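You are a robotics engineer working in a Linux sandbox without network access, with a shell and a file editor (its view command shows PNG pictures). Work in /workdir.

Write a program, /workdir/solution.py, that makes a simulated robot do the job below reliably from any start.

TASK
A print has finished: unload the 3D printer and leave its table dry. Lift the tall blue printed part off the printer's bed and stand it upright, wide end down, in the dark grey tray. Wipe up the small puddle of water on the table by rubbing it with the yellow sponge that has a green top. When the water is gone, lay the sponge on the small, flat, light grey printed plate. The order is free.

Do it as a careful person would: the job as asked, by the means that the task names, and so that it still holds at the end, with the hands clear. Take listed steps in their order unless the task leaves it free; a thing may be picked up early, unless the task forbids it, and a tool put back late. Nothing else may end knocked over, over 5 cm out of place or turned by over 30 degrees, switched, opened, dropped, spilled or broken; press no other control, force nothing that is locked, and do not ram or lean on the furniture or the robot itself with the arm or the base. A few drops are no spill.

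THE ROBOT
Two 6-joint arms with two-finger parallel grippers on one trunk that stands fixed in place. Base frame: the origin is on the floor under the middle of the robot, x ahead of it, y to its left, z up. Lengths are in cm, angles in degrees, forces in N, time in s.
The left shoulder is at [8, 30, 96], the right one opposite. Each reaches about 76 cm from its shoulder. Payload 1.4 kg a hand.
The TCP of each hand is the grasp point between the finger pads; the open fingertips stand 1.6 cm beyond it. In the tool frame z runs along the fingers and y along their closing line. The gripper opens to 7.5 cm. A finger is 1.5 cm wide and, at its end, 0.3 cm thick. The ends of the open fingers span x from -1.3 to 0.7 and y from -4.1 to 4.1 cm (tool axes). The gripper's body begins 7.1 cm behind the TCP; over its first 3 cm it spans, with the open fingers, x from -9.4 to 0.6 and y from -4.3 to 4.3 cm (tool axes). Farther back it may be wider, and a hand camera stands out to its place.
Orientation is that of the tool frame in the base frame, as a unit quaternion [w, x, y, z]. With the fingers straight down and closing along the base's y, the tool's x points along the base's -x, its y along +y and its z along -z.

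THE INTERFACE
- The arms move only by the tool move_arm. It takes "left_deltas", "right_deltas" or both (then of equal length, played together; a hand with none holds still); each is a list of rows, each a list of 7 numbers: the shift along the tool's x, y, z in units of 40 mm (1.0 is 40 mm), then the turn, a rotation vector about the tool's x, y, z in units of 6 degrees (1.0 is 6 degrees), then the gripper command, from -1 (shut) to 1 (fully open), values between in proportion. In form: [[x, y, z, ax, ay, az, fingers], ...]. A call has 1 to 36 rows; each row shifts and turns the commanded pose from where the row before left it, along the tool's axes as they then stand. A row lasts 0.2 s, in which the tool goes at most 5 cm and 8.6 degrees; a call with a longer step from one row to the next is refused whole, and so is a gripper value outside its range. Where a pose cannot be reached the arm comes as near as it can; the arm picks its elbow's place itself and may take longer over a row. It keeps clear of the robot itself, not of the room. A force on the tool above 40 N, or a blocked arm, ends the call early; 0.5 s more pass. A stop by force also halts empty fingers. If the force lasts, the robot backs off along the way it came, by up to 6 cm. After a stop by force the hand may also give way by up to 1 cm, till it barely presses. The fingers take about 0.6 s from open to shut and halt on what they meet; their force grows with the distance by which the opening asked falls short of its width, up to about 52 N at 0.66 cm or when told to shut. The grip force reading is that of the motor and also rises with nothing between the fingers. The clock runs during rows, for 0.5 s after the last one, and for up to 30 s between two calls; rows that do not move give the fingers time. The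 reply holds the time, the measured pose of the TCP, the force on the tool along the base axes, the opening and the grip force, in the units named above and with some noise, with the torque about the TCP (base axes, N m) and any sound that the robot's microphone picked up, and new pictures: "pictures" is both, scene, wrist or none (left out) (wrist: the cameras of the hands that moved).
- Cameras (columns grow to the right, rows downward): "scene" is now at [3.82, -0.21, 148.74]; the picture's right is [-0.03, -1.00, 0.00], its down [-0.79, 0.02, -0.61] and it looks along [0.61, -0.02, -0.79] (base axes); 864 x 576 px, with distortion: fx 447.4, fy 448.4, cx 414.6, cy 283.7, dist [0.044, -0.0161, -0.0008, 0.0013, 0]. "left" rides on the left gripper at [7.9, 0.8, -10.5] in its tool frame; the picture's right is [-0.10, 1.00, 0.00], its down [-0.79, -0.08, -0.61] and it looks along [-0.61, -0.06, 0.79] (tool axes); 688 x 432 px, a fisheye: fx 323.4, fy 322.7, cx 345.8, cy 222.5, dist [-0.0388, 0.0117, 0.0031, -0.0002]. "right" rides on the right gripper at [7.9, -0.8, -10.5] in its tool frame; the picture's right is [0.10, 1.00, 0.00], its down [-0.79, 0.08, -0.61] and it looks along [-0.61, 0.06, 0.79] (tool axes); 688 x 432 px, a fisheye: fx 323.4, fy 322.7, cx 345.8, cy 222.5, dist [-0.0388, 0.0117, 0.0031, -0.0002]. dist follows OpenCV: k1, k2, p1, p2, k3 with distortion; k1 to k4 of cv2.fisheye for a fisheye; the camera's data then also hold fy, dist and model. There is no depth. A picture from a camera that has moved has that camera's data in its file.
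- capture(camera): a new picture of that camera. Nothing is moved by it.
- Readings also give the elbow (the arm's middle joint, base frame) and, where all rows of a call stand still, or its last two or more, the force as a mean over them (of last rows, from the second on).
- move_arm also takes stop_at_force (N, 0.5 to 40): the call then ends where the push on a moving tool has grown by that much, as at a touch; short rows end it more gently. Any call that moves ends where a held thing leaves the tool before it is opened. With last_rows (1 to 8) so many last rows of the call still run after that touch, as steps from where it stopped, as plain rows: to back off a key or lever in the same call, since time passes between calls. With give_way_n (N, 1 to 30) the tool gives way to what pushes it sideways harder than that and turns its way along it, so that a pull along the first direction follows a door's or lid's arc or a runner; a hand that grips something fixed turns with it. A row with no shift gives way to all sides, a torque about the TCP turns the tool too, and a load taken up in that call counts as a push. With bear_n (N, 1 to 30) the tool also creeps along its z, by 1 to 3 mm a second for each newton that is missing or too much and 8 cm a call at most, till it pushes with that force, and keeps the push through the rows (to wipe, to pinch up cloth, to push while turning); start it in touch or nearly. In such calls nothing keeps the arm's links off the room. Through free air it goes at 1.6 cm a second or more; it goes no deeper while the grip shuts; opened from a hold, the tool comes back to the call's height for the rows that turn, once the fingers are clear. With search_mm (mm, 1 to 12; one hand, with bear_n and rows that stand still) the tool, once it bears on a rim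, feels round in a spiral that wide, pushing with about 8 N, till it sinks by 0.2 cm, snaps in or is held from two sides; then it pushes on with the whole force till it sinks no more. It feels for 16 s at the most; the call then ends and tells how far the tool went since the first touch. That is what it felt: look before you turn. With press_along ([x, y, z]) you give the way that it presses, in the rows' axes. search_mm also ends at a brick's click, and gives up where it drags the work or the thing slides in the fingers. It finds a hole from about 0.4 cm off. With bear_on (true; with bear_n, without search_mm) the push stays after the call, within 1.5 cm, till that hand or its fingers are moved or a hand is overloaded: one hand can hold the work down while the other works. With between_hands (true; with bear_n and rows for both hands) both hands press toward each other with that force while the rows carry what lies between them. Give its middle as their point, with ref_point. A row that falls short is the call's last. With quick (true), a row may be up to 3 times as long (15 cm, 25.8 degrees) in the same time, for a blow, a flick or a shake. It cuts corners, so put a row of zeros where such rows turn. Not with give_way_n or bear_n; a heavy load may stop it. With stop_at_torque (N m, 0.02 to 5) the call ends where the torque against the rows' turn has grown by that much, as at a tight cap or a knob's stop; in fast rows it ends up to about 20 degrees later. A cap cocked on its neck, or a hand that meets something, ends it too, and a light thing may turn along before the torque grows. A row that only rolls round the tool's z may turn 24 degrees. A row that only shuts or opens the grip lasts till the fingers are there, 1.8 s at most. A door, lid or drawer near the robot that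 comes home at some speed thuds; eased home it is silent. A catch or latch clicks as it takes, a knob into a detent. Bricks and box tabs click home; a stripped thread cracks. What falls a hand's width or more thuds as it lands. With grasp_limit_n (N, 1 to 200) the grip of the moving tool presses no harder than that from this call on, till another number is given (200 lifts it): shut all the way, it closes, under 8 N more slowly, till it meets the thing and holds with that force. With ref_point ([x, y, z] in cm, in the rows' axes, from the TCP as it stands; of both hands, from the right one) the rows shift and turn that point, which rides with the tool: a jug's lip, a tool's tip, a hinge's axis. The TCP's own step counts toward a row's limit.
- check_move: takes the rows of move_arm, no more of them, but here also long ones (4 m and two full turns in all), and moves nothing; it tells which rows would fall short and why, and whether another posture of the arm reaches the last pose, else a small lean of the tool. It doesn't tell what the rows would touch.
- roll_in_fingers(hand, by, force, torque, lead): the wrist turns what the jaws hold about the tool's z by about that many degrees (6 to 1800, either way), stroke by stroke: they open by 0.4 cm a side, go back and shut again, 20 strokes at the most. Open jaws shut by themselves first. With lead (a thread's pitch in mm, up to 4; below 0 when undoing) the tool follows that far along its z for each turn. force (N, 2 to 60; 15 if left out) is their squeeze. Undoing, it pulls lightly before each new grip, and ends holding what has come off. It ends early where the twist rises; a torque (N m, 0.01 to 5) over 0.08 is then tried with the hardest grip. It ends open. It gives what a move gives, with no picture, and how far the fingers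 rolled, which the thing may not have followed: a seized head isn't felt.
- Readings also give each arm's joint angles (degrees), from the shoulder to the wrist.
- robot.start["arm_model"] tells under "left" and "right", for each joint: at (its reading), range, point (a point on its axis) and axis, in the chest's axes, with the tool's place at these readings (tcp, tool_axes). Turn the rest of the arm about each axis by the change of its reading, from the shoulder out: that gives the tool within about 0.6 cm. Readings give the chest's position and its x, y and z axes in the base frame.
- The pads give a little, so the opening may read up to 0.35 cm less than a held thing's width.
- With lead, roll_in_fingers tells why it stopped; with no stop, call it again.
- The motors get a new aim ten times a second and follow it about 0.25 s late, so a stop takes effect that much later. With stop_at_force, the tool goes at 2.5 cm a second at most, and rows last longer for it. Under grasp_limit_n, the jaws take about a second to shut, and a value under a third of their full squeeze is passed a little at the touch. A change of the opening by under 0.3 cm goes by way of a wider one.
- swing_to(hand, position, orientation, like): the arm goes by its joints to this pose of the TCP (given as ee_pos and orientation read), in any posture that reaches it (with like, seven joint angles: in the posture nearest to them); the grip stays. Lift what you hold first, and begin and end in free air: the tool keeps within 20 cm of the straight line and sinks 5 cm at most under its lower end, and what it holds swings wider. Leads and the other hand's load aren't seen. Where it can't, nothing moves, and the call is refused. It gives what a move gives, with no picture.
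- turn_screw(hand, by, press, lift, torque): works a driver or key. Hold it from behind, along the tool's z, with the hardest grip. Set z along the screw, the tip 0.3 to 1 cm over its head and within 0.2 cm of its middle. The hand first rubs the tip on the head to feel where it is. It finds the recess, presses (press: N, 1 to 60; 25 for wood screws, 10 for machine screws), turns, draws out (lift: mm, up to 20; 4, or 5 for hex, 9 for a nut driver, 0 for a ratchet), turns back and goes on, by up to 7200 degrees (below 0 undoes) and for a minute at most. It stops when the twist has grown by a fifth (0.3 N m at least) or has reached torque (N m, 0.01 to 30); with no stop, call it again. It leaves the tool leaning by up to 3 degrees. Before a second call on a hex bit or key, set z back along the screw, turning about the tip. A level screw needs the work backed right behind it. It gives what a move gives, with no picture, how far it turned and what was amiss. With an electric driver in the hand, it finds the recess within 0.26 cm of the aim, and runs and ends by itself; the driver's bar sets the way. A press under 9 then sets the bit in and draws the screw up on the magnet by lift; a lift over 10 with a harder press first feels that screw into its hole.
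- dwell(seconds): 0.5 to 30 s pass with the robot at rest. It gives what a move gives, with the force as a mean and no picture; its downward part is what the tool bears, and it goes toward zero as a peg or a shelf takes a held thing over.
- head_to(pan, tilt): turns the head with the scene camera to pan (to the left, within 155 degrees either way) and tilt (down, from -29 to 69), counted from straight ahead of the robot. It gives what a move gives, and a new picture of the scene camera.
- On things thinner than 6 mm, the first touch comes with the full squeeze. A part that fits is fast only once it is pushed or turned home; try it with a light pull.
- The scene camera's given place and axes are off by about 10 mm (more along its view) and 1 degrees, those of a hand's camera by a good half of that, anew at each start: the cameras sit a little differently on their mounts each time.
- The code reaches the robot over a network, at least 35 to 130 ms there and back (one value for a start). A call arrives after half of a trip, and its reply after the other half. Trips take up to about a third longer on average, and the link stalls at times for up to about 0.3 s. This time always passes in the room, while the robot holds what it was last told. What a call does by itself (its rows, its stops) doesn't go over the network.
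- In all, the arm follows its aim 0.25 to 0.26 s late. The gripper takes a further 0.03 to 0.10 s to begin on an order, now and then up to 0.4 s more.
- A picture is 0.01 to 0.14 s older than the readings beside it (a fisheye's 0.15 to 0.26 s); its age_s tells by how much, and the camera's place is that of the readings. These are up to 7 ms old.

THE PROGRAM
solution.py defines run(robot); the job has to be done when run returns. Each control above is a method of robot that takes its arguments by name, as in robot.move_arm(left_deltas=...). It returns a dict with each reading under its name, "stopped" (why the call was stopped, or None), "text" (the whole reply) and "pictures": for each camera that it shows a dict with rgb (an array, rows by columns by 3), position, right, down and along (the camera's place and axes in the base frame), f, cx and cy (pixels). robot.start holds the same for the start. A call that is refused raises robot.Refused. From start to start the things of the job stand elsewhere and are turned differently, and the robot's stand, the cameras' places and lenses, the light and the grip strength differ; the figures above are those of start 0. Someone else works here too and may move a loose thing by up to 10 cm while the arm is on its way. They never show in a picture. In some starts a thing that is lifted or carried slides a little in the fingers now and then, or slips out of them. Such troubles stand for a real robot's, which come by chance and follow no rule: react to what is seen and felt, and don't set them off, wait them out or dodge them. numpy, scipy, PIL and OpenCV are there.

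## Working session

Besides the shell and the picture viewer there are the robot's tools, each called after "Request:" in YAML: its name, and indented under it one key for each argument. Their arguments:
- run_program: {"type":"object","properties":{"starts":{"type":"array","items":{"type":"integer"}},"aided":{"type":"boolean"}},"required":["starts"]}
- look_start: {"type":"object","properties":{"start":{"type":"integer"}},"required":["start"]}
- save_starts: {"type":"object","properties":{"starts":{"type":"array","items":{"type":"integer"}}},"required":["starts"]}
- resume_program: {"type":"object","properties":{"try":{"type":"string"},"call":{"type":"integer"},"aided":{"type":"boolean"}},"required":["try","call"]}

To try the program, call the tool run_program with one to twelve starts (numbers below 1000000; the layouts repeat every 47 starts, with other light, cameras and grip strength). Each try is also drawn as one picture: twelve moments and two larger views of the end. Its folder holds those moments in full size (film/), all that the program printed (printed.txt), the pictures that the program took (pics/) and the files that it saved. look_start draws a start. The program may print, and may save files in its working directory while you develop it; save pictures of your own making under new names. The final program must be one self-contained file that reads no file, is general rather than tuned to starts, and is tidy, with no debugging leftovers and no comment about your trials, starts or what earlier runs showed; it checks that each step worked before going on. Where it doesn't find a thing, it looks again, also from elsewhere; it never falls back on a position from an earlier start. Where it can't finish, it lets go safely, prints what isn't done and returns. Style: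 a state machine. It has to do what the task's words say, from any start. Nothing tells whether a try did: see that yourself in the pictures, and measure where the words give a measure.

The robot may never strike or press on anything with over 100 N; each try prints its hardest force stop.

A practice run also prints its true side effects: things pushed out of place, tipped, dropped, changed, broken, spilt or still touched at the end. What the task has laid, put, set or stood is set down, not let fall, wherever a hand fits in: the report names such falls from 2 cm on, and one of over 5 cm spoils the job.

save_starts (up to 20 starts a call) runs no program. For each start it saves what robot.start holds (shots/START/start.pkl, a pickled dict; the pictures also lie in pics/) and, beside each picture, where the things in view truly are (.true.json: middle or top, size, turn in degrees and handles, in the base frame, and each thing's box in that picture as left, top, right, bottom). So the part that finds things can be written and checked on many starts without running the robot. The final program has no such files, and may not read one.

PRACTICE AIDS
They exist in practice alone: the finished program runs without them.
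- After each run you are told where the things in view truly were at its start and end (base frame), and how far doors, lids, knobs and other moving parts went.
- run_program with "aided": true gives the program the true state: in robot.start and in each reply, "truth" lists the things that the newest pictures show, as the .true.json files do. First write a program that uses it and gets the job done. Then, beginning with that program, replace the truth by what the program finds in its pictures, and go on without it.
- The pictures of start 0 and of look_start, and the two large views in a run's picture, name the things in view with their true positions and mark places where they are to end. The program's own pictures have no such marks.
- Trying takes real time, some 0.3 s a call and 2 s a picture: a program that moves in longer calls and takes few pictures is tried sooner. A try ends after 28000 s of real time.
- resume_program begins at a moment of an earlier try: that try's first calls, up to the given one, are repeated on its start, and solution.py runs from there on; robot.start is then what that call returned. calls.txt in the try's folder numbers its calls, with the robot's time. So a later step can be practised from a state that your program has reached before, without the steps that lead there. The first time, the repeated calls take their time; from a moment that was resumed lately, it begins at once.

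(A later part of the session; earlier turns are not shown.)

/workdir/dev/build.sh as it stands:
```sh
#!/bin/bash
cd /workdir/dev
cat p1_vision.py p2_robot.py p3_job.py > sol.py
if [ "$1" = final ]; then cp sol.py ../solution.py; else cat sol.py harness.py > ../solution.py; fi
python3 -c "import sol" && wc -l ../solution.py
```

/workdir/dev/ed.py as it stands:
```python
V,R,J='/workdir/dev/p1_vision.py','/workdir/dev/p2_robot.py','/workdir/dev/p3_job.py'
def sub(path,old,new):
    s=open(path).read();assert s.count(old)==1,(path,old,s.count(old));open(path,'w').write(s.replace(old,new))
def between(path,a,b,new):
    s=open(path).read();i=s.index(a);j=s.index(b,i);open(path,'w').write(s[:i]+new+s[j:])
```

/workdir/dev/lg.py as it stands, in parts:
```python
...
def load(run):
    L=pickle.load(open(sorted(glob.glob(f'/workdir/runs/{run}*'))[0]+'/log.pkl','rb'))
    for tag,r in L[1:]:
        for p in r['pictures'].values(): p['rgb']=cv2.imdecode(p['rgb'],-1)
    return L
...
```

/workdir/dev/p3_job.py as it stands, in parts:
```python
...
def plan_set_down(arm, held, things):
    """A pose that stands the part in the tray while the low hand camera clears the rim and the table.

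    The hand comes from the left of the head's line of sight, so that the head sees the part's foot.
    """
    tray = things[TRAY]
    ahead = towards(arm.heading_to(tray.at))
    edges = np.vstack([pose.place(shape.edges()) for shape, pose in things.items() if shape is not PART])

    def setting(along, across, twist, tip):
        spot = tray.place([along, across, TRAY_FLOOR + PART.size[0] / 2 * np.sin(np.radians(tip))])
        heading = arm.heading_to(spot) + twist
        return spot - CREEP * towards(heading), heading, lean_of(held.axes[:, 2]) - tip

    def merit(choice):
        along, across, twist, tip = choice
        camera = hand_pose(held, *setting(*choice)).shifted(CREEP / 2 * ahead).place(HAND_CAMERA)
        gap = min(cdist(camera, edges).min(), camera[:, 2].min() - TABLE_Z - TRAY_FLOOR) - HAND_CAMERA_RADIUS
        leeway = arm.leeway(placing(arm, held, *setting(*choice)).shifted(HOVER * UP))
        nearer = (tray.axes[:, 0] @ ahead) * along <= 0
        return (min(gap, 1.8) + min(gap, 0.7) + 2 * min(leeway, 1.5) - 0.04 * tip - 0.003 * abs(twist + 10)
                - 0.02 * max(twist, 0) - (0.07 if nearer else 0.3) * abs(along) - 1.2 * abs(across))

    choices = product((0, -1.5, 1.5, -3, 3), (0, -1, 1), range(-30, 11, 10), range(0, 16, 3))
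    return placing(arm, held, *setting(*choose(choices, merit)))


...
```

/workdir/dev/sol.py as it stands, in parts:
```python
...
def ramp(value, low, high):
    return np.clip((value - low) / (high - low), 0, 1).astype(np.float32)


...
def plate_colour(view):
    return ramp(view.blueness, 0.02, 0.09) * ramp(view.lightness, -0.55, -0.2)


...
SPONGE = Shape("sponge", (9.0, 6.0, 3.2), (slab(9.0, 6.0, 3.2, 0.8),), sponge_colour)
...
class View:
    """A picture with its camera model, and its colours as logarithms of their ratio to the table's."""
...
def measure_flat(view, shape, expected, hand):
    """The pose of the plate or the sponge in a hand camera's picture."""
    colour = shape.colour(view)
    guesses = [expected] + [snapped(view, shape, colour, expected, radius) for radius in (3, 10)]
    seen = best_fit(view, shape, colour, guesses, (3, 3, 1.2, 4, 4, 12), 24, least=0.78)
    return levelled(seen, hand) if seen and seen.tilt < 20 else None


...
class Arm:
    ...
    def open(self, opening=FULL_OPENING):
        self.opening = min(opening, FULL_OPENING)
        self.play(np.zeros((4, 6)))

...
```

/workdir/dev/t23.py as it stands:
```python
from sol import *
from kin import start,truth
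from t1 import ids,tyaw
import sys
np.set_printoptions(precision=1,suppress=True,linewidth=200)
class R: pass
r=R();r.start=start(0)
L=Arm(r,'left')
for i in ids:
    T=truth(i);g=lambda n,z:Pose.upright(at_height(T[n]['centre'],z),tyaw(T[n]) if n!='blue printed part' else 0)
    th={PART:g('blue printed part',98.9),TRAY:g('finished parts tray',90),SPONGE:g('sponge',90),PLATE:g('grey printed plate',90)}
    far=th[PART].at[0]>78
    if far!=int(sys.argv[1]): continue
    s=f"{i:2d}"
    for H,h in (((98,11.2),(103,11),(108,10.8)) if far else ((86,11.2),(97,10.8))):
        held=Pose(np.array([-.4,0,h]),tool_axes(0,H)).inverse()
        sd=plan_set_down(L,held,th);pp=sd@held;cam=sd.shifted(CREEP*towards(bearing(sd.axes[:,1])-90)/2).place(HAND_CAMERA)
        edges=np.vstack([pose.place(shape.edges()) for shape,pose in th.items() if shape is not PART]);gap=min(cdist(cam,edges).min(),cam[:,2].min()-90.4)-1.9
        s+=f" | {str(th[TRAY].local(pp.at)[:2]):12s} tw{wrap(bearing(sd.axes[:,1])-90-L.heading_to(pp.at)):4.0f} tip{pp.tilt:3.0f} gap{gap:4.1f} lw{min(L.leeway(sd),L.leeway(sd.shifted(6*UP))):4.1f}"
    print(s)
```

```bash
cd /workdir/dev; python3 t23.py 0 > /tmp/a0; python3 t23.py 1 > /tmp/a1; python3 - <<'E'
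from ed import *
sub(V,"return ramp(view.blueness, 0.02, 0.09) * ramp","return ramp(view.blueness, 0.02, 0.075 if view.fisheye else 0.09) * ramp")
sub(V,"(3, 3, 1.2, 4, 4, 12), 24, least=0.78)","(3, 3, 1.2, 4, 4, 12), 24, least=0.78 if shape is SPONGE else 0.65)")
sub(J,"(0, -1.5, 1.5, -3, 3)","(0, -1.2, 1.2, -2.4, 2.4)")
sub(J,"(0.07 if nearer else 0.3)","(0.12 if nearer else 0.3)")
E
./build.sh; python3 t23.py 0 > /tmp/b0; python3 t23.py 1 > /tmp/b1; cat /tmp/a1 | head -30; echo; cat /tmp/b1 | head -30;  echo; cat /tmp/b0
```

```text
1480 ../solution.py
 1 | [-0.1  0.8]  tw -10 tip  9 gap 1.8 lw 8.7 | [0.  0.8]    tw -20 tip 15 gap 1.3 lw 9.5 | [0.  0.8]    tw -20 tip 15 gap 0.2 lw 7.4
 3 | [0.4 0.7]    tw  10 tip 15 gap 1.6 lw 5.0 | [-2.2  0.3]  tw -30 tip 15 gap 1.4 lw 2.6 | [-2.2  0.3]  tw -30 tip 15 gap 0.7 lw 3.7
 4 | [-3.8 -0.1]  tw -30 tip 12 gap 1.7 lw 7.9 | [-3.8 -0.1]  tw -30 tip 15 gap 0.8 lw 8.1 | [ 2.2 -0.2]  tw -20 tip 15 gap 0.7 lw 6.2
 6 | [0.2 0.8]    tw  10 tip  9 gap 1.7 lw 9.4 | [0.2 0.8]    tw  10 tip 15 gap 0.9 lw 8.2 | [0.2 1.8]    tw  10 tip 15 gap 0.7 lw 8.6
 9 | [0.2 0.8]    tw  10 tip  9 gap 1.7 lw 4.8 | [0.2 0.8]    tw  10 tip 15 gap 0.9 lw 3.6 | [0.2 1.8]    tw  10 tip 15 gap 0.7 lw 5.6
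10 | [ 3.8 -0.2]  tw   0 tip 15 gap 1.9 lw11.3 | [ 3.8 -0.2]  tw   0 tip 15 gap 0.7 lw 9.2 | [-2.2 -0.3]  tw -10 tip 15 gap 0.7 lw 8.7
12 | [0.2 0.8]    tw   0 tip  9 gap 1.8 lw 9.5 | [0.1 0.8]    tw  10 tip 15 gap 1.2 lw 8.0 | [0.1 0.8]    tw  10 tip 15 gap 0.2 lw 8.9
14 | [0.2 0.8]    tw  10 tip 12 gap 1.8 lw 9.9 | [0.2 0.8]    tw  10 tip 15 gap 0.9 lw10.0 | [0.2 1.8]    tw  10 tip 15 gap 0.7 lw 8.0
16 | [-0.2 -0.8]  tw  10 tip  9 gap 1.8 lw 8.4 | [-0.2 -0.8]  tw  10 tip 15 gap 1.1 lw 7.2 | [-1.8 -1.7]  tw   0 tip 15 gap 0.7 lw 8.6
17 | [0.3 0.7]    tw  10 tip 15 gap 1.9 lw 6.8 | [0.3 0.7]    tw  10 tip 15 gap 0.7 lw 8.3 | [-0.8  0.4]  tw -30 tip 15 gap 0.1 lw 6.7
18 | [ 1.7 -0.8]  tw -30 tip  9 gap 1.8 lw 2.2 | [ 1.7 -0.8]  tw -30 tip 12 gap 0.9 lw 2.3 | [ 0.2 -1.8]  tw -30 tip 15 gap 0.7 lw 2.0
19 | [0.4 0.7]    tw  10 tip 15 gap 1.7 lw10.9 | [-2.3  0.3]  tw -30 tip 15 gap 1.1 lw 8.8 | [-2.3  0.3]  tw -30 tip 15 gap 0.7 lw 8.5
20 | [ 3.8 -0. ]  tw   0 tip 12 gap 1.8 lw 9.6 | [ 3.8 -0. ]  tw   0 tip 15 gap 0.8 lw 8.8 | [-2.2 -0.2]  tw -10 tip 15 gap 0.7 lw 8.1
24 | [-0.4  0.7]  tw -30 tip 15 gap 1.5 lw 1.8 | [2.2 0.3]    tw  10 tip 15 gap 1.3 lw 2.8 | [2.2 0.3]    tw  10 tip 15 gap 0.7 lw 4.0
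26 | [0.2 0.8]    tw  10 tip  9 gap 1.8 lw 6.4 | [0.2 0.8]    tw  10 tip 15 gap 1.1 lw 5.2 | [0.2 1.8]    tw  10 tip 15 gap 0.7 lw 7.3
37 | [-0.4 -0.7]  tw  10 tip 15 gap 1.7 lw 6.4 | [ 2.3 -0.3]  tw -30 tip 15 gap 1.2 lw 4.1 | [ 2.3 -0.3]  tw -30 tip 15 gap 0.7 lw 5.2
38 | [-0.2 -0.8]  tw  10 tip  9 gap 1.8 lw10.0 | [-0.2 -0.8]  tw  10 tip 15 gap 1.1 lw 8.8 | [-0.2 -1.8]  tw  10 tip 15 gap 0.7 lw 8.4
39 | [-3.7  0.3]  tw   0 tip 15 gap 1.7 lw11.3 | [2.2 0.3]    tw   0 tip 15 gap 1.3 lw 7.8 | [2.2 0.3]    tw   0 tip 15 gap 0.7 lw 9.0
41 | [0.1 0.8]    tw -10 tip  9 gap 1.8 lw 8.7 | [-0.   0.8]  tw   0 tip 15 gap 1.3 lw 9.2 | [-0.   0.8]  tw   0 tip 15 gap 0.2 lw 7.2
42 | [-0.3 -0.7]  tw   0 tip 15 gap 2.0 lw 7.9 | [-0.2 -0.8]  tw  10 tip 15 gap 1.1 lw 9.2 | [-0.2 -0.8]  tw  10 tip 12 gap 0.0 lw 7.2
43 | [-0.4  0.7]  tw -30 tip 15 gap 1.6 lw11.1 | [2.2 0.3]    tw  10 tip 15 gap 1.3 lw 9.6 | [2.2 0.3]    tw  10 tip 15 gap 0.7 lw 7.6

 1 | [-0.1  0.8]  tw -10 tip  9 gap 1.8 lw 8.7 | [0.  0.8]    tw -20 tip 15 gap 1.3 lw 9.5 | [0.  0.8]    tw -20 tip 15 gap 0.2 lw 7.4
 3 | [0.4 0.7]    tw  10 tip 15 gap 1.6 lw 5.0 | [-1.6  0.3]  tw -30 tip 15 gap 0.9 lw 2.9 | [-1.6  0.3]  tw -30 tip 15 gap 0.7 lw 4.1
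 4 | [-3.2 -0.1]  tw -30 tip 15 gap 1.6 lw 6.2 | [ 1.6 -0.2]  tw -20 tip 15 gap 0.7 lw 5.5 | [ 1.6 -0.2]  tw -20 tip 15 gap 0.7 lw 6.6
 6 | [0.2 0.8]    tw  10 tip  9 gap 1.7 lw 9.4 | [0.2 0.8]    tw  10 tip 15 gap 0.9 lw 8.2 | [0.2 1.8]    tw  10 tip 15 gap 0.7 lw 8.6
 9 | [0.2 0.8]    tw  10 tip  9 gap 1.7 lw 4.8 | [0.2 0.8]    tw  10 tip 15 gap 0.9 lw 3.6 | [0.2 1.8]    tw  10 tip 15 gap 0.7 lw 5.6
10 | [ 3.2 -0.1]  tw   0 tip 15 gap 1.6 lw11.4 | [-1.6 -0.3]  tw -10 tip 15 gap 0.9 lw 9.0 | [-1.6 -0.3]  tw -10 tip 15 gap 0.7 lw 8.6
12 | [0.2 0.8]    tw   0 tip  9 gap 1.8 lw 9.5 | [0.1 0.8]    tw  10 tip 15 gap 1.2 lw 8.0 | [0.1 0.8]    tw  10 tip 15 gap 0.2 lw 8.9
14 | [0.2 0.8]    tw  10 tip 12 gap 1.8 lw 9.9 | [0.2 0.8]    tw  10 tip 15 gap 0.9 lw10.0 | [0.2 1.8]    tw  10 tip 15 gap 0.7 lw 8.0
16 | [-0.2 -0.8]  tw  10 tip  9 gap 1.8 lw 8.4 | [-0.2 -0.8]  tw  10 tip 15 gap 1.1 lw 7.2 | [-0.2 -1.8]  tw  10 tip 15 gap 0.7 lw 8.9
17 | [0.3 0.7]    tw  10 tip 15 gap 1.9 lw 6.8 | [0.3 0.7]    tw  10 tip 15 gap 0.7 lw 8.3 | [-1.7  0.3]  tw -30 tip 15 gap 0.2 lw 6.2
18 | [ 1.4 -0.8]  tw -30 tip  9 gap 1.8 lw 2.0 | [ 1.4 -0.8]  tw -30 tip 12 gap 0.9 lw 2.1 | [ 0.2 -1.8]  tw -30 tip 15 gap 0.7 lw 2.0
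19 | [0.4 0.7]    tw  10 tip 15 gap 1.7 lw10.9 | [0.4 0.7]    tw  10 tip 15 gap 0.5 lw 9.6 | [-1.7  0.3]  tw -30 tip 15 gap 0.7 lw 8.4
20 | [ 3.2 -0. ]  tw   0 tip 15 gap 1.7 lw10.9 | [-1.7 -0.3]  tw -20 tip 15 gap 1.0 lw10.2 | [-1.6 -0.2]  tw -10 tip 15 gap 0.7 lw 8.0
24 | [-0.4  0.7]  tw -30 tip 15 gap 1.5 lw 1.8 | [-0.4  0.7]  tw -30 tip 15 gap 0.3 lw 3.2 | [1.6 0.3]    tw  10 tip 15 gap 0.7 lw 4.5
26 | [0.2 0.8]    tw  10 tip  9 gap 1.8 lw 6.4 | [0.2 0.8]    tw  10 tip 15 gap 1.1 lw 5.2 | [0.2 1.8]    tw  10 tip 15 gap 0.7 lw 7.3
37 | [-0.4 -0.7]  tw  10 tip 15 gap 1.7 lw 6.4 | [ 1.7 -0.3]  tw -30 tip 15 gap 0.9 lw 4.4 | [ 1.7 -0.3]  tw -30 tip 15 gap 0.7 lw 5.6
38 | [-0.2 -0.8]  tw  10 tip  9 gap 1.8 lw10.0 | [-0.2 -0.8]  tw  10 tip 15 gap 1.1 lw 8.8 | [-0.2 -1.8]  tw  10 tip 15 gap 0.7 lw 8.4
39 | [-0.5  0.6]  tw -30 tip 15 gap 1.1 lw 6.5 | [1.6 0.3]    tw   0 tip 15 gap 0.8 lw 8.3 | [1.6 0.3]    tw   0 tip 15 gap 0.7 lw 8.8
41 | [0.1 0.8]    tw -10 tip  9 gap 1.8 lw 8.7 | [-0.   0.8]  tw   0 tip 15 gap 1.3 lw 9.2 | [-0.   0.8]  tw   0 tip 15 gap 0.2 lw 7.2
42 | [-0.3 -0.7]  tw   0 tip 15 gap 2.0 lw 7.9 | [-0.2 -0.8]  tw  10 tip 15 gap 1.1 lw 9.2 | [-0.2 -0.8]  tw  10 tip 12 gap 0.0 lw 7.2
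43 | [-0.4  0.7]  tw -30 tip 15 gap 1.6 lw11.1 | [-0.4  0.7]  tw -30 tip 15 gap 0.3 lw 9.7 | [1.6 0.3]    tw  10 tip 15 gap 0.7 lw 7.5

 0 | [-0.4  0.7]  tw -30 tip  0 gap 2.1 lw 9.9 | [-0.4  0.7]  tw -30 tip 15 gap 1.4 lw11.8
 2 | [2.  0.1]    tw -30 tip  0 gap 1.9 lw 9.3 | [3.2 0.1]    tw -30 tip 15 gap 1.6 lw11.4
 5 | [ 0.1 -0.8]  tw -10 tip  0 gap 2.1 lw 8.8 | [ 0.1 -0.8]  tw -10 tip 12 gap 2.3 lw 9.5
 7 | [0.3 0.8]    tw -10 tip  0 gap 2.1 lw 9.4 | [0.3 0.8]    tw -10 tip 12 gap 1.8 lw10.2
 8 | [0.4 0.7]    tw   0 tip  0 gap 2.1 lw 9.0 | [0.3 0.7]    tw  10 tip 12 gap 1.7 lw 9.8
13 | [0.4 0.7]    tw   0 tip  0 gap 2.1 lw 9.6 | [0.3 0.8]    tw  10 tip 12 gap 1.8 lw10.5
15 | [-0.5 -0.6]  tw   0 tip  0 gap 1.8 lw 9.3 | [-0.4 -0.7]  tw  10 tip 15 gap 1.6 lw11.6
21 | [ 0.1 -0.8]  tw -10 tip  0 gap 2.1 lw 8.9 | [ 0.1 -0.8]  tw -10 tip 12 gap 2.3 lw 9.6
22 | [2.  0.1]    tw -20 tip  0 gap 2.0 lw 9.3 | [ 3.2 -0. ]  tw -30 tip 15 gap 1.7 lw11.8
23 | [0.5 0.7]    tw -10 tip  0 gap 2.1 lw10.1 | [0.3 0.7]    tw   0 tip 15 gap 1.8 lw 6.7
25 | [-0.4 -0.7]  tw -10 tip  0 gap 2.1 lw 8.9 | [-0.3 -0.7]  tw   0 tip 15 gap 1.9 lw10.9
27 | [2.  0.1]    tw -20 tip  0 gap 1.9 lw 9.0 | [3.2 0. ]    tw -30 tip 15 gap 1.7 lw11.5
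28 | [-0.4  0.7]  tw -30 tip  0 gap 2.1 lw 9.4 | [-0.4  0.7]  tw -30 tip 15 gap 1.4 lw11.5
29 | [-0.4 -0.7]  tw   0 tip  0 gap 2.1 lw 9.4 | [-0.3 -0.7]  tw  10 tip 15 gap 1.9 lw11.6
30 | [-0.1 -0.8]  tw -10 tip  0 gap 2.1 lw 9.4 | [-0.1 -0.8]  tw -10 tip 12 gap 2.2 lw10.2
31 | [0.4 0.7]    tw -10 tip  0 gap 2.1 lw10.3 | [0.3 0.7]    tw   0 tip 12 gap 1.7 lw 9.8
32 | [ 3.2 -0.3]  tw -10 tip  0 gap 2.1 lw 8.7 | [ 3.2 -0.1]  tw   0 tip 15 gap 1.6 lw10.6
33 | [ 2.  -0.1]  tw -10 tip  0 gap 1.9 lw 8.6 | [3.2 0. ]    tw   0 tip 15 gap 1.7 lw10.4
34 | [-2.  -0.2]  tw -30 tip  0 gap 1.7 lw 9.9 | [-3.2 -0.2]  tw -30 tip 15 gap 1.5 lw12.0
35 | [-0.   0.8]  tw -10 tip  0 gap 2.1 lw 9.0 | [-0.   0.8]  tw -10 tip 12 gap 2.3 lw 9.8
36 | [-0.2  0.8]  tw -10 tip  0 gap 2.1 lw 8.7 | [-0.2  0.8]  tw -10 tip 12 gap 2.0 lw 9.4
40 | [0.4 0.7]    tw -10 tip  0 gap 2.1 lw10.0 | [0.3 0.7]    tw   0 tip 15 gap 1.9 lw 9.9
44 | [0.4 0.7]    tw -10 tip  0 gap 2.1 lw 9.6 | [0.2 0.8]    tw   0 tip 12 gap 1.9 lw10.4
45 | [-0.2 -0.8]  tw -10 tip  0 gap 2.1 lw 8.8 | [-0.2 -0.8]  tw -10 tip 12 gap 2.0 lw 9.5
46 | [ 0.5 -0.6]  tw -30 tip  0 gap 1.8 lw 9.7 | [ 0.5 -0.6]  tw -30 tip 15 gap 1.1 lw12.0
```

```bash
cd /workdir/dev; python3 - <<'E'
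from ed import *
sub(J,"(0, -1.2, 1.2, -2.4, 2.4)","(0, -1.5, 1.5, -3, 3)")
sub(J,"(0.12 if nearer else 0.3)","(0.07 if nearer else 0.3)")
E
./build.sh
```

```text
1480 ../solution.py
```

Request:
run_program:
  starts: [40,41,42,43,44,45,46]

```text
start 40: the program ran to its end; ended at 170 s after 100 calls; force stops 0; side effects: none; picture: runs/018_start40/film.png
truly, at the start (base frame, cm): blue printed part middle [76.0, 28.9, 105.8], turned -90.0 degrees; finished parts tray middle [60.1, 3.1, 91.4], turned 87.0 degrees; sponge middle [46.7, -32.5, 91.6]; grey printed plate middle [44.4, 0.0, 90.7], turned -37.0 degrees; hex key middle [60.0, 39.0, 90.2], turned -78.0 degrees; pliers middle [42.2, 64.9, 90.8], turned -90.0 degrees; bed cleaner spray trigger middle [60.5, -61.7, 108.0], turned to -0.0 degrees (shut 0.0, open 20.0); bed cleaner spray middle [62.0, -59.0, 101.2], turned 60.0 degrees; scrap tub middle [63.0, -32.0, 93.5], turned -90.0 degrees; printed test cube middle [63.5, 56.0, 91.0], turned 21.0 degrees
truly, at the end (base frame, cm): blue printed part middle [60.4, 4.0, 97.3], turned -120.0 degrees; finished parts tray middle [60.1, 3.1, 91.4], turned 87.0 degrees; sponge middle [43.9, 0.1, 93.0]; grey printed plate middle [44.4, 0.0, 90.7], turned -38.0 degrees; pliers middle [42.2, 64.9, 90.8], turned -90.0 degrees; bed cleaner spray trigger middle [60.5, -61.7, 108.0], turned to -0.0 degrees (shut 0.0, open 20.0); printed gear middle [60.0, 65.0, 90.8], turned -90.0 degrees; bed cleaner spray middle [62.0, -59.0, 101.2], turned 60.0 degrees; hex key middle [60.0, 39.0, 90.2], turned -78.0 degrees; printed test cube middle [63.5, 56.0, 91.0], turned 21.0 degrees
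truly, parts that move: bed cleaner spray trigger turns from 0 (shut) to 20 (open) degrees: -0 at the start, -0 to -0 on the way, -0 at the end; print bed slides from 0 (shut) to 170 (open) mm: 170 at the start, 170 to 170 on the way, 170 at the end; print key slides from 0 (shut) to 3 (open) mm: -0 at the start, -0 to -0 on the way, -0 at the end; heat key slides from 0 (shut) to 3 (open) mm: -0 at the start, -0 to -0 on the way, -0 at the end; bed key slides from 0 (shut) to 3 (open) mm: -0 at the start, -0 to -0 on the way, -0 at the end; printer power switch turns from -14 (shut) to 14 (open) degrees: 14 at the start, 14 to 14 on the way, 14 at the end; head cable chain slides from 0 (shut) to 55 (open) mm: 0 at the start, 0 to 0 on the way, 0 at the end; stop key slides from 0 (shut) to 3 (open) mm: -0 at the start, -0 to -0 on the way, -0 at the end
part-ok sponge-ok 
The job is done.

start 41: the program ran to its end; ended at 185 s after 126 calls; force stops 0; side effects: none; picture: runs/018_start41/film.png
truly, at the start (base frame, cm): blue printed part middle [81.0, 28.9, 105.8], turned -90.0 degrees; finished parts tray middle [61.4, 14.6, 91.4], turned 71.0 degrees; sponge middle [41.3, -19.2, 91.6]; grey printed plate middle [39.8, 10.2, 90.7], turned -165.0 degrees; scrap tub middle [68.0, -32.0, 93.5], turned -90.0 degrees; hex key middle [65.0, 39.0, 90.2], turned -78.0 degrees; pliers middle [47.2, 64.9, 90.8], turned -90.0 degrees
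truly, at the end (base frame, cm): blue printed part middle [61.3, 14.8, 97.3], turned -108.0 degrees; finished parts tray middle [61.4, 14.6, 91.4], turned 71.0 degrees; sponge middle [39.7, 9.7, 93.0]; grey printed plate middle [39.9, 10.2, 90.7], turned -165.0 degrees; pliers middle [47.2, 64.9, 90.8], turned -90.0 degrees
truly, parts that move: bed cleaner spray trigger turns from 0 (shut) to 20 (open) degrees: -0 at the start, -0 to -0 on the way, -0 at the end; print bed slides from 0 (shut) to 170 (open) mm: 170 at the start, 170 to 170 on the way, 170 at the end; head cable chain slides from 0 (shut) to 55 (open) mm: 0 at the start, 0 to 0 on the way, 0 at the end; print key slides from 0 (shut) to 3 (open) mm: -0 at the start, -0 to -0 on the way, -0 at the end; heat key slides from 0 (shut) to 3 (open) mm: -0 at the start, -0 to -0 on the way, -0 at the end; bed key slides from 0 (shut) to 3 (open) mm: -0 at the start, -0 to -0 on the way, -0 at the end; printer gantry slides from 0 (shut) to 168 (open) mm: 0 at the start, 0 to 0.1 on the way, 0.1 at the end; printer power switch turns from -14 (shut) to 14 (open) degrees: 14 at the start, 14 to 14 on the way, 14 at the end
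part-ok sponge-ok 
The job is done.

start 42: the program ran to its end; ended at 185 s after 111 calls; force stops 0; side effects: none; picture: runs/018_start42/film.png
truly, at the start (base frame, cm): blue printed part middle [81.0, 28.9, 105.8], turned -90.0 degrees; finished parts tray middle [62.7, 3.3, 91.4], turned -94.0 degrees; sponge middle [47.1, -34.4, 91.6]; grey printed plate middle [46.4, 5.6, 90.7], turned -116.0 degrees; hex key middle [65.0, 39.0, 90.2], turned -78.0 degrees; scrap tub middle [68.0, -32.0, 93.5], turned -90.0 degrees; pliers middle [47.2, 64.9, 90.8], turned -90.0 degrees
truly, at the end (base frame, cm): blue printed part middle [62.3, 3.5, 97.3], turned -103.0 degrees; finished parts tray middle [62.7, 3.3, 91.4], turned -94.0 degrees; sponge middle [46.6, 5.9, 93.0]; grey printed plate middle [46.4, 5.7, 90.7], turned -116.0 degrees; pliers middle [47.2, 64.9, 90.8], turned -90.0 degrees; bed cleaner spray trigger middle [65.5, -61.7, 108.0], turned to -0.0 degrees (shut 0.0, open 20.0)
truly, parts that move: bed cleaner spray trigger turns from 0 (shut) to 20 (open) degrees: -0 at the start, -0 to -0 on the way, -0 at the end; print bed slides from 0 (shut) to 170 (open) mm: 170 at the start, 170 to 170 on the way, 170 at the end; head cable chain slides from 0 (shut) to 55 (open) mm: 0 at the start, 0 to 0 on the way, 0 at the end; print key slides from 0 (shut) to 3 (open) mm: -0 at the start, -0 to -0 on the way, -0 at the end; heat key slides from 0 (shut) to 3 (open) mm: -0 at the start, -0 to -0 on the way, -0 at the end; bed key slides from 0 (shut) to 3 (open) mm: -0 at the start, -0 to -0 on the way, -0 at the end; printer gantry slides from 0 (shut) to 168 (open) mm: 0 at the start, 0 to 0.1 on the way, 0.1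 at the end; printer power switch turns from -14 (shut) to 14 (open) degrees: 14 at the start, 14 to 14 on the way, 14 at the end
part-ok sponge-ok 
The job is done.

start 43: the program ran to its end; ended at 187 s after 117 calls; force stops 0; side effects: none; picture: runs/018_start43/film.png
truly, at the start (base frame, cm): blue printed part middle [81.0, 28.9, 105.8], turned -90.0 degrees; finished parts tray middle [61.7, 21.0, 91.4], turned 21.0 degrees; sponge middle [45.9, -40.6, 91.6]; grey printed plate middle [42.4, 11.3, 90.7], turned -84.0 degrees; hex key middle [65.0, 39.0, 90.2], turned -78.0 degrees; scrap tub middle [68.0, -32.0, 93.5], turned -90.0 degrees; pliers middle [47.2, 64.9, 90.8], turned -90.0 degrees
truly, at the end (base frame, cm): blue printed part middle [61.5, 21.3, 97.3], turned -132.0 degrees; finished parts tray middle [61.7, 21.0, 91.4], turned 21.0 degrees; sponge middle [42.0, 11.8, 93.0]; grey printed plate middle [42.4, 11.4, 90.7], turned -84.0 degrees; pliers middle [47.2, 64.9, 90.8], turned -90.0 degrees; bed cleaner spray trigger middle [65.5, -61.7, 108.0], turned to -0.0 degrees (shut 0.0, open 20.0)
truly, parts that move: bed cleaner spray trigger turns from 0 (shut) to 20 (open) degrees: -0 at the start, -0 to -0 on the way, -0 at the end; print bed slides from 0 (shut) to 170 (open) mm: 170 at the start, 170 to 170 on the way, 170 at the end; head cable chain slides from 0 (shut) to 55 (open) mm: 0 at the start, 0 to 0 on the way, 0 at the end; print key slides from 0 (shut) to 3 (open) mm: -0 at the start, -0 to -0 on the way, -0 at the end; heat key slides from 0 (shut) to 3 (open) mm: -0 at the start, -0 to -0 on the way, -0 at the end; bed key slides from 0 (shut) to 3 (open) mm: -0 at the start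, -0 to -0 on the way, -0 at the end; printer gantry slides from 0 (shut) to 168 (open) mm: 0 at the start, 0 to 0.1 on the way, 0.1 at the end; printer power switch turns from -14 (shut) to 14 (open) degrees: 14 at the start, 14 to 14 on the way, 14 at the end
part-ok sponge-ok 
The job is done.

start 44: the program ran to its end; ended at 173 s after 100 calls; force stops 0; side effects: none; picture: runs/018_start44/film.png
truly, at the start (base frame, cm): blue printed part middle [76.0, 33.9, 105.8], turned -90.0 degrees; finished parts tray middle [60.8, 8.9, 91.4], turned 87.0 degrees; sponge middle [35.8, -24.5, 91.6]; grey printed plate middle [39.8, 15.9, 90.7], turned -23.0 degrees; hex key middle [60.0, 44.0, 90.2], turned -78.0 degrees; bed cleaner spray trigger middle [60.5, -56.7, 108.0], turned to -0.0 degrees (shut 0.0, open 20.0); bed cleaner spray middle [62.0, -54.0, 101.2], turned 60.0 degrees; pliers middle [42.2, 69.9, 90.8], turned -90.0 degrees
truly, at the end (base frame, cm): blue printed part middle [61.1, 8.2, 97.3], turned -125.0 degrees; finished parts tray middle [60.8, 8.9, 91.4], turned 87.0 degrees; sponge middle [40.0, 16.4, 93.0]; grey printed plate middle [39.8, 15.9, 90.7], turned -23.0 degrees; pliers middle [42.2, 69.9, 90.8], turned -90.0 degrees; bed cleaner spray trigger middle [60.5, -56.7, 108.0], turned to -0.0 degrees (shut 0.0, open 20.0); bed cleaner spray middle [62.0, -54.0, 101.2], turned 60.0 degrees; printed gear middle [60.0, 70.0, 90.8], turned -90.0 degrees; hex key middle [60.0, 44.0, 90.2], turned -78.0 degrees
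truly, parts that move: bed cleaner spray trigger turns from 0 (shut) to 20 (open) degrees: -0 at the start, -0 to -0 on the way, -0 at the end; heat key slides from 0 (shut) to 3 (open) mm: -0 at the start, -0 to -0 on the way, -0 at the end; print key slides from 0 (shut) to 3 (open) mm: -0 at the start, -0 to -0 on the way, -0 at the end; bed key slides from 0 (shut) to 3 (open) mm: -0 at the start, -0 to -0 on the way, -0 at the end; printer power switch turns from -14 (shut) to 14 (open) degrees: 14 at the start, 14 to 14 on the way, 14 at the end; print bed slides from 0 (shut) to 170 (open) mm: 170 at the start, 170 to 170 on the way, 170 at the end; head cable chain slides from 0 (shut) to 55 (open) mm: 0 at the start, 0 to 0 on the way, 0 at the end; printer gantry slides from 0 (shut) to 168 (open) mm: 0 at the start, 0 to 0.1 on the way, 0.1 at the end
part-ok sponge-ok 
The job is done.

start 45: the program ran to its end; ended at 159 s after 102 calls; force stops 0; side effects: none; picture: runs/018_start45/film.png
truly, at the start (base frame, cm): blue printed part middle [76.0, 33.9, 105.8], turned -90.0 degrees; finished parts tray middle [58.2, 25.3, 91.4], turned -91.0 degrees; sponge middle [34.1, -25.4, 91.6]; grey printed plate middle [36.9, 5.3, 90.7], turned -92.0 degrees; hex key middle [60.0, 44.0, 90.2], turned -78.0 degrees; bed cleaner spray trigger middle [60.5, -56.7, 108.0], turned to -0.0 degrees (shut 0.0, open 20.0); bed cleaner spray middle [62.0, -54.0, 101.2], turned 60.0 degrees; pliers middle [42.2, 69.9, 90.8], turned -90.0 degrees; heat key middle [70.4, 9.3, 103.0], slid to -0.0 (shut 0.0, open 0.3); print key middle [70.4, 9.3, 106.1], slid to -0.0 (shut 0.0, open 0.3); bed key middle [70.4, 9.3, 99.9], slid to -0.0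 (shut 0.0, open 0.3); printer power switch middle [70.2, 9.3, 96.7], turned to 14.0 degrees (shut -14.0, open 14.0)
truly, at the end (base frame, cm): blue printed part middle [59.1, 24.9, 97.3], turned -102.0 degrees; finished parts tray middle [58.2, 25.3, 91.4], turned -91.0 degrees; sponge middle [37.3, 5.7, 93.0]; grey printed plate middle [37.0, 5.4, 90.7], turned -92.0 degrees; pliers middle [42.2, 69.9, 90.8], turned -90.0 degrees; bed cleaner spray trigger middle [60.5, -56.7, 108.0], turned to -0.0 degrees (shut 0.0, open 20.0); hex key middle [60.0, 44.0, 90.2], turned -78.0 degrees; bed cleaner spray middle [62.0, -54.0, 101.2], turned 60.0 degrees; printed gear middle [60.0, 70.0, 90.8], turned -90.0 degrees; printed test cube middle [63.5, 61.0, 91.0], turned 21.0 degrees
truly, parts that move: bed cleaner spray trigger turns from 0 (shut) to 20 (open) degrees: -0 at the start, -0 to -0 on the way, -0 at the end; heat key slides from 0 (shut) to 3 (open) mm: -0 at the start, -0 to -0 on the way, -0 at the end; print key slides from 0 (shut) to 3 (open) mm: -0 at the start, -0 to -0 on the way, -0 at the end; bed key slides from 0 (shut) to 3 (open) mm: -0 at the start, -0 to -0 on the way, -0 at the end; printer power switch turns from -14 (shut) to 14 (open) degrees: 14 at the start, 14 to 14 on the way, 14 at the end; print bed slides from 0 (shut) to 170 (open) mm: 170 at the start, 170 to 170 on the way, 170 at the end; head cable chain slides from 0 (shut) to 55 (open) mm: 0 at the start, 0 to 0 on the way, 0 at the end; printer gantry slides from 0 (shut) to 168 (open) mm: 0 at the start, 0 to 0.1 on the way, 0.1 at the end
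part-ok sponge-ok 
The job is done.

start 46: the program ran to its end; ended at 169 s after 106 calls; force stops 0; side effects: none; picture: runs/018_start46/film.png
truly, at the start (base frame, cm): blue printed part middle [76.0, 33.9, 105.8], turned -90.0 degrees; finished parts tray middle [58.3, 14.6, 91.4], turned -174.0 degrees; sponge middle [50.5, -36.7, 91.6]; grey printed plate middle [39.4, 3.8, 90.7], turned -178.0 degrees; hex key middle [60.0, 44.0, 90.2], turned -78.0 degrees; bed cleaner spray trigger middle [60.5, -56.7, 108.0], turned to -0.0 degrees (shut 0.0, open 20.0); bed cleaner spray middle [62.0, -54.0, 101.2], turned 60.0 degrees; pliers middle [42.2, 69.9, 90.8], turned -90.0 degrees
truly, at the end (base frame, cm): blue printed part middle [59.5, 14.2, 97.3], turned -152.0 degrees; finished parts tray middle [58.3, 14.6, 91.4], turned -174.0 degrees; sponge middle [39.7, 4.1, 93.0]; grey printed plate middle [39.4, 3.8, 90.7], turned -178.0 degrees; pliers middle [42.2, 69.9, 90.8], turned -90.0 degrees; bed cleaner spray trigger middle [60.5, -56.7, 108.0], turned to -0.0 degrees (shut 0.0, open 20.0); bed cleaner spray middle [62.0, -54.0, 101.2], turned 60.0 degrees; hex key middle [60.0, 44.0, 90.2], turned -78.0 degrees; printed gear middle [60.0, 70.0, 90.8], turned -90.0 degrees
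truly, parts that move: bed cleaner spray trigger turns from 0 (shut) to 20 (open) degrees: -0 at the start, -0 to -0 on the way, -0 at the end; heat key slides from 0 (shut) to 3 (open) mm: -0 at the start, -0 to -0 on the way, -0 at the end; print key slides from 0 (shut) to 3 (open) mm: -0 at the start, -0 to -0 on the way, -0 at the end; bed key slides from 0 (shut) to 3 (open) mm: -0 at the start, -0 to -0 on the way, -0 at the end; printer power switch turns from -14 (shut) to 14 (open) degrees: 14 at the start, 14 to 14 on the way, 14 at the end; print bed slides from 0 (shut) to 170 (open) mm: 170 at the start, 170 to 170 on the way, 170 at the end; head cable chain slides from 0 (shut) to 55 (open) mm: 0 at the start, 0 to 0 on the way, 0 at the end; printer gantry slides from 0 (shut) to 168 (open) mm: 0 at the start, 0 to 0.1 on the way, 0.1 at the end
part-ok sponge-ok 
The job is done.
```

```bash
cd /workdir; ls runs | tail -8; grep -c "" solution.py; grep -n "0, -1.5, 1.5" dev/p3_job.py; for r in runs/018_*; do echo $r; grep -h "water" $r/trace.txt | cut -c1-90; done
```

```text
017_start4
018_start40
018_start41
018_start42
018_start43
018_start44
018_start45
018_start46
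1480
69:    choices = product((0, -1.5, 1.5, -3, 3), (0, -1, 1), range(-30, 11, 10), range(0, 16, 3))
runs/018_start40
    water (array([ 50.33, -15.04,  90.  ]), 22.5) ['the blue part does not stand in the tr
    water (array([ 52.15, -14.11,  90.  ]), 23.3125) ['the table is still wet', 'the spong
    water (array([ 51.93, -14.95,  90.  ]), 24.0625)  headcorr [-0.35 -0.53 -1.92] [ 0.63 
    water None  headcorr [-0.35 -0.53 -1.92] [ 0.63 -0.22 -0.21]
    water None [] headcorr [-0.35 -0.53 -1.92] [ 0.63 -0.22 -0.21]
runs/018_start41
    water (array([ 58.35, -16.69,  90.  ]), 21.1875) ['the blue part does not stand in the
    water (array([ 56.77, -15.81,  90.  ]), 20.5) ['the table is still wet', 'the sponge d
    water (array([ 56.6 , -14.99,  90.  ]), 19.75)  headcorr [-0.47  0.48  1.03] [-0.57 -0
    water None  headcorr [-0.47  0.48  1.03] [-0.57 -0.52  0.24]
    water None [] headcorr [-0.47  0.48  1.03] [-0.57 -0.52  0.24]
runs/018_start42
    water (array([ 57.24, -15.16,  90.  ]), 25.75) ['the blue part does not stand in the t
    water (array([ 58.06, -15.54,  90.  ]), 25.3125) ['the table is still wet', 'the spong
    water (array([ 57.63, -15.26,  90.  ]), 25.125)  headcorr [ 0.05 -0.13  0.03] [0.27 0.
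    water None  headcorr [ 0.05 -0.13  0.03] [0.27 0.06 0.54]
    water None [] headcorr [ 0.05 -0.13  0.03] [0.27 0.06 0.54]
runs/018_start43
    water (array([ 56.8 , -15.28,  90.  ]), 26.4375) ['the blue part does not stand in the
    water (array([ 55.27, -15.04,  90.  ]), 25.6875) ['the table is still wet', 'the spong
    water (array([ 56.25, -15.04,  90.  ]), 26.0625)  headcorr [0.   0.2  0.59] [-0.34 -0.
    water None  headcorr [0.   0.2  0.59] [-0.34 -0.06 -0.97]
    water None [] headcorr [0.   0.2  0.59] [-0.34 -0.06 -0.97]
runs/018_start44
    water (array([ 51.94, -11.02,  90.  ]), 29.1875) ['the blue part does not stand in the
    water (array([ 52.96, -10.31,  90.  ]), 29.375) ['the table is still wet', 'the sponge
    water (array([52.64, -9.86, 90.  ]), 29.4375)  headcorr [-0.42 -0.14  0.41] [ 0.38 -0.
    water None  headcorr [-0.42 -0.14  0.41] [ 0.38 -0.45  0.67]
    water None [] headcorr [-0.42 -0.14  0.41] [ 0.38 -0.45  0.67]
runs/018_start45
    water (array([ 52.78, -10.08,  90.  ]), 29.875) ['the blue part does not stand in the 
    water (array([ 51.31, -10.07,  90.  ]), 28.875) ['the table is still wet', 'the sponge
    water (array([51.69, -9.49, 90.  ]), 27.8125)  headcorr [-0.16  0.37  1.18] [-0.45 -0.
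    water None  headcorr [-0.16  0.37  1.18] [-0.45 -0.17 -0.34]
    water None [] headcorr [-0.16  0.37  1.18] [-0.45 -0.17 -0.34]
runs/018_start46
    water (array([53.47, -9.68, 90.  ]), 28.5625) ['the blue part does not stand in the tr
    water (array([ 52.65, -10.  ,  90.  ]), 28.6875) ['the table is still wet', 'the spong
    water (array([52.2 , -9.95, 90.  ]), 28.125)  headcorr [ 0.14  0.33 -0.04] [-0.43  0.2
    water None  headcorr [ 0.14  0.33 -0.04] [-0.43  0.21  0.33]
    water None [] headcorr [ 0.14  0.33 -0.04] [-0.43  0.21  0.33]
```

View /workdir/runs/018_start43/film.png

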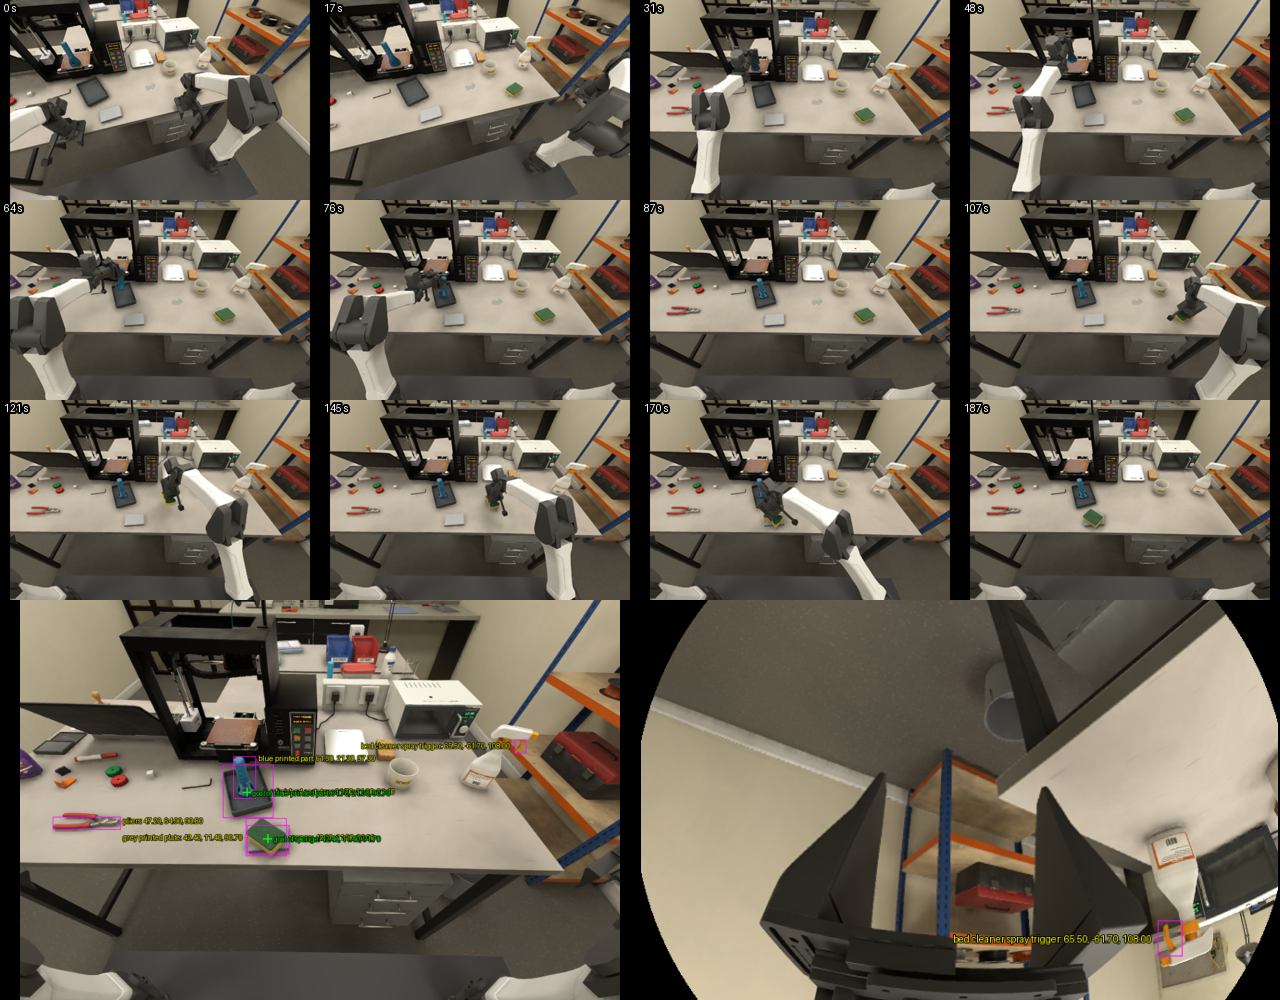

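```bash
cd /workdir/dev; cat ov.py; ls ../runs/018_start43/pics | head -50 | tr '\n' ' '; cat > chk.py <<'E'
"""first and last head pictures of runs, from above, round the work area"""
import sys,glob,json,os,cv2,numpy as np
from sol import *
from PIL import Image
def view(f):
    j=json.load(open(f[:-4]+'.json'));j['rgb']=np.array(Image.open(f).convert('RGB'));return View(j)
rows=[]
for d in sum((sorted(glob.glob(f'/workdir/runs/{a}*')) for a in sys.argv[1:]),[]):
    fs=sorted(glob.glob(d+'/pics/*scene.png'));ims=[]
    fs=[f for f in fs if not os.path.basename(f).startswith('000')]
    for f,(x0,y0,x1,y1) in ((fs[0],(400,190,600,350)),(fs[-1],(400,190,600,350)),(fs[-1],(240,170,540,410))):
        a=np.array(Image.open(f).convert('RGB'))[y0:y1,x0:x1].astype(float)
        if x0==400:
            m=np.median(a.reshape(-1,3),0);a=np.clip((a/m-1)*420+150,0,255)
        ims.append(cv2.resize(a.astype('uint8'),(275,220),interpolation=cv2.INTER_CUBIC))
    r=np.hstack(ims).copy();cv2.putText(r,os.path.basename(d),(4,16),0,.55,(255,0,0),2);rows.append(r)
if len(rows)%2: rows.append(rows[0]*0)
Image.fromarray(np.vstack([np.hstack(rows[i:i+2]) for i in range(0,len(rows),2)])).save('z.jpg',quality=90)
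E
python3 chk.py 018
```

```text
import numpy as np, cv2
def overlay(v,sh,pose,size=330,colour=None,label=''):
    px=np.vstack([v.project(pose.place(p)) for p,_ in v.outline(sh.pieces,pose,0.15)])
    c=(px.max(0)+px.min(0))/2;r=(px.max(0)-px.min(0)).max()*.65;k=size/(2*r)
    M=np.array([[k,0,size/2-k*c[0]],[0,k,size/2-k*c[1]]])
    img=(255*(np.clip(v.rgb,0,255)/255)**.7)*(0.6+0.4*v.clear[...,None]) if colour is None else np.repeat(colour[...,None]*255,3,2)
    im=np.clip(cv2.warpAffine(img.astype('float32'),M,(size,size),flags=cv2.INTER_LINEAR),0,255).astype('uint8').copy()
    for q in px@M[:,:2].T+M[:,2]: cv2.circle(im,(int(round(q[0])),int(round(q[1]))),1,(255,0,0),-1)
    cv2.putText(im,label,(3,14),0,.45,(255,255,0))
    return im
def sheet(ims,n,path='/workdir/dev/z.jpg'):
    ims=list(ims)
    while len(ims)%n: ims.append(ims[0]*0)
    cv2.imwrite(path,np.vstack([np.hstack(ims[i:i+n]) for i in range(0,len(ims),n)])[...,::-1])
000_left.json 000_left.png 000_right.json 000_right.png 000_scene.json 000_scene.png 003_left.json 003_left.png 006_left.json 006_left.png 009_right.json 009_right.png 012_right.json 012_right.png 016_scene.json 016_scene.png 020_left.json 020_left.png 022_left.json 022_left.png 025_left.json 025_left.png 029_left.json 029_left.png 034_left.json 034_left.png 038_left.json 038_left.png 043_left.json 043_left.png 044_scene.json 044_scene.png 048_left.json 048_left.png 049_scene.json 049_scene.png 070_scene.json 070_scene.png 072_right.json 072_right.png 076_right.json 076_right.png 078_right.json 078_right.png 087_right.json 087_right.png 090_right.json 090_right.png 092_scene.json 092_scene.png 
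```

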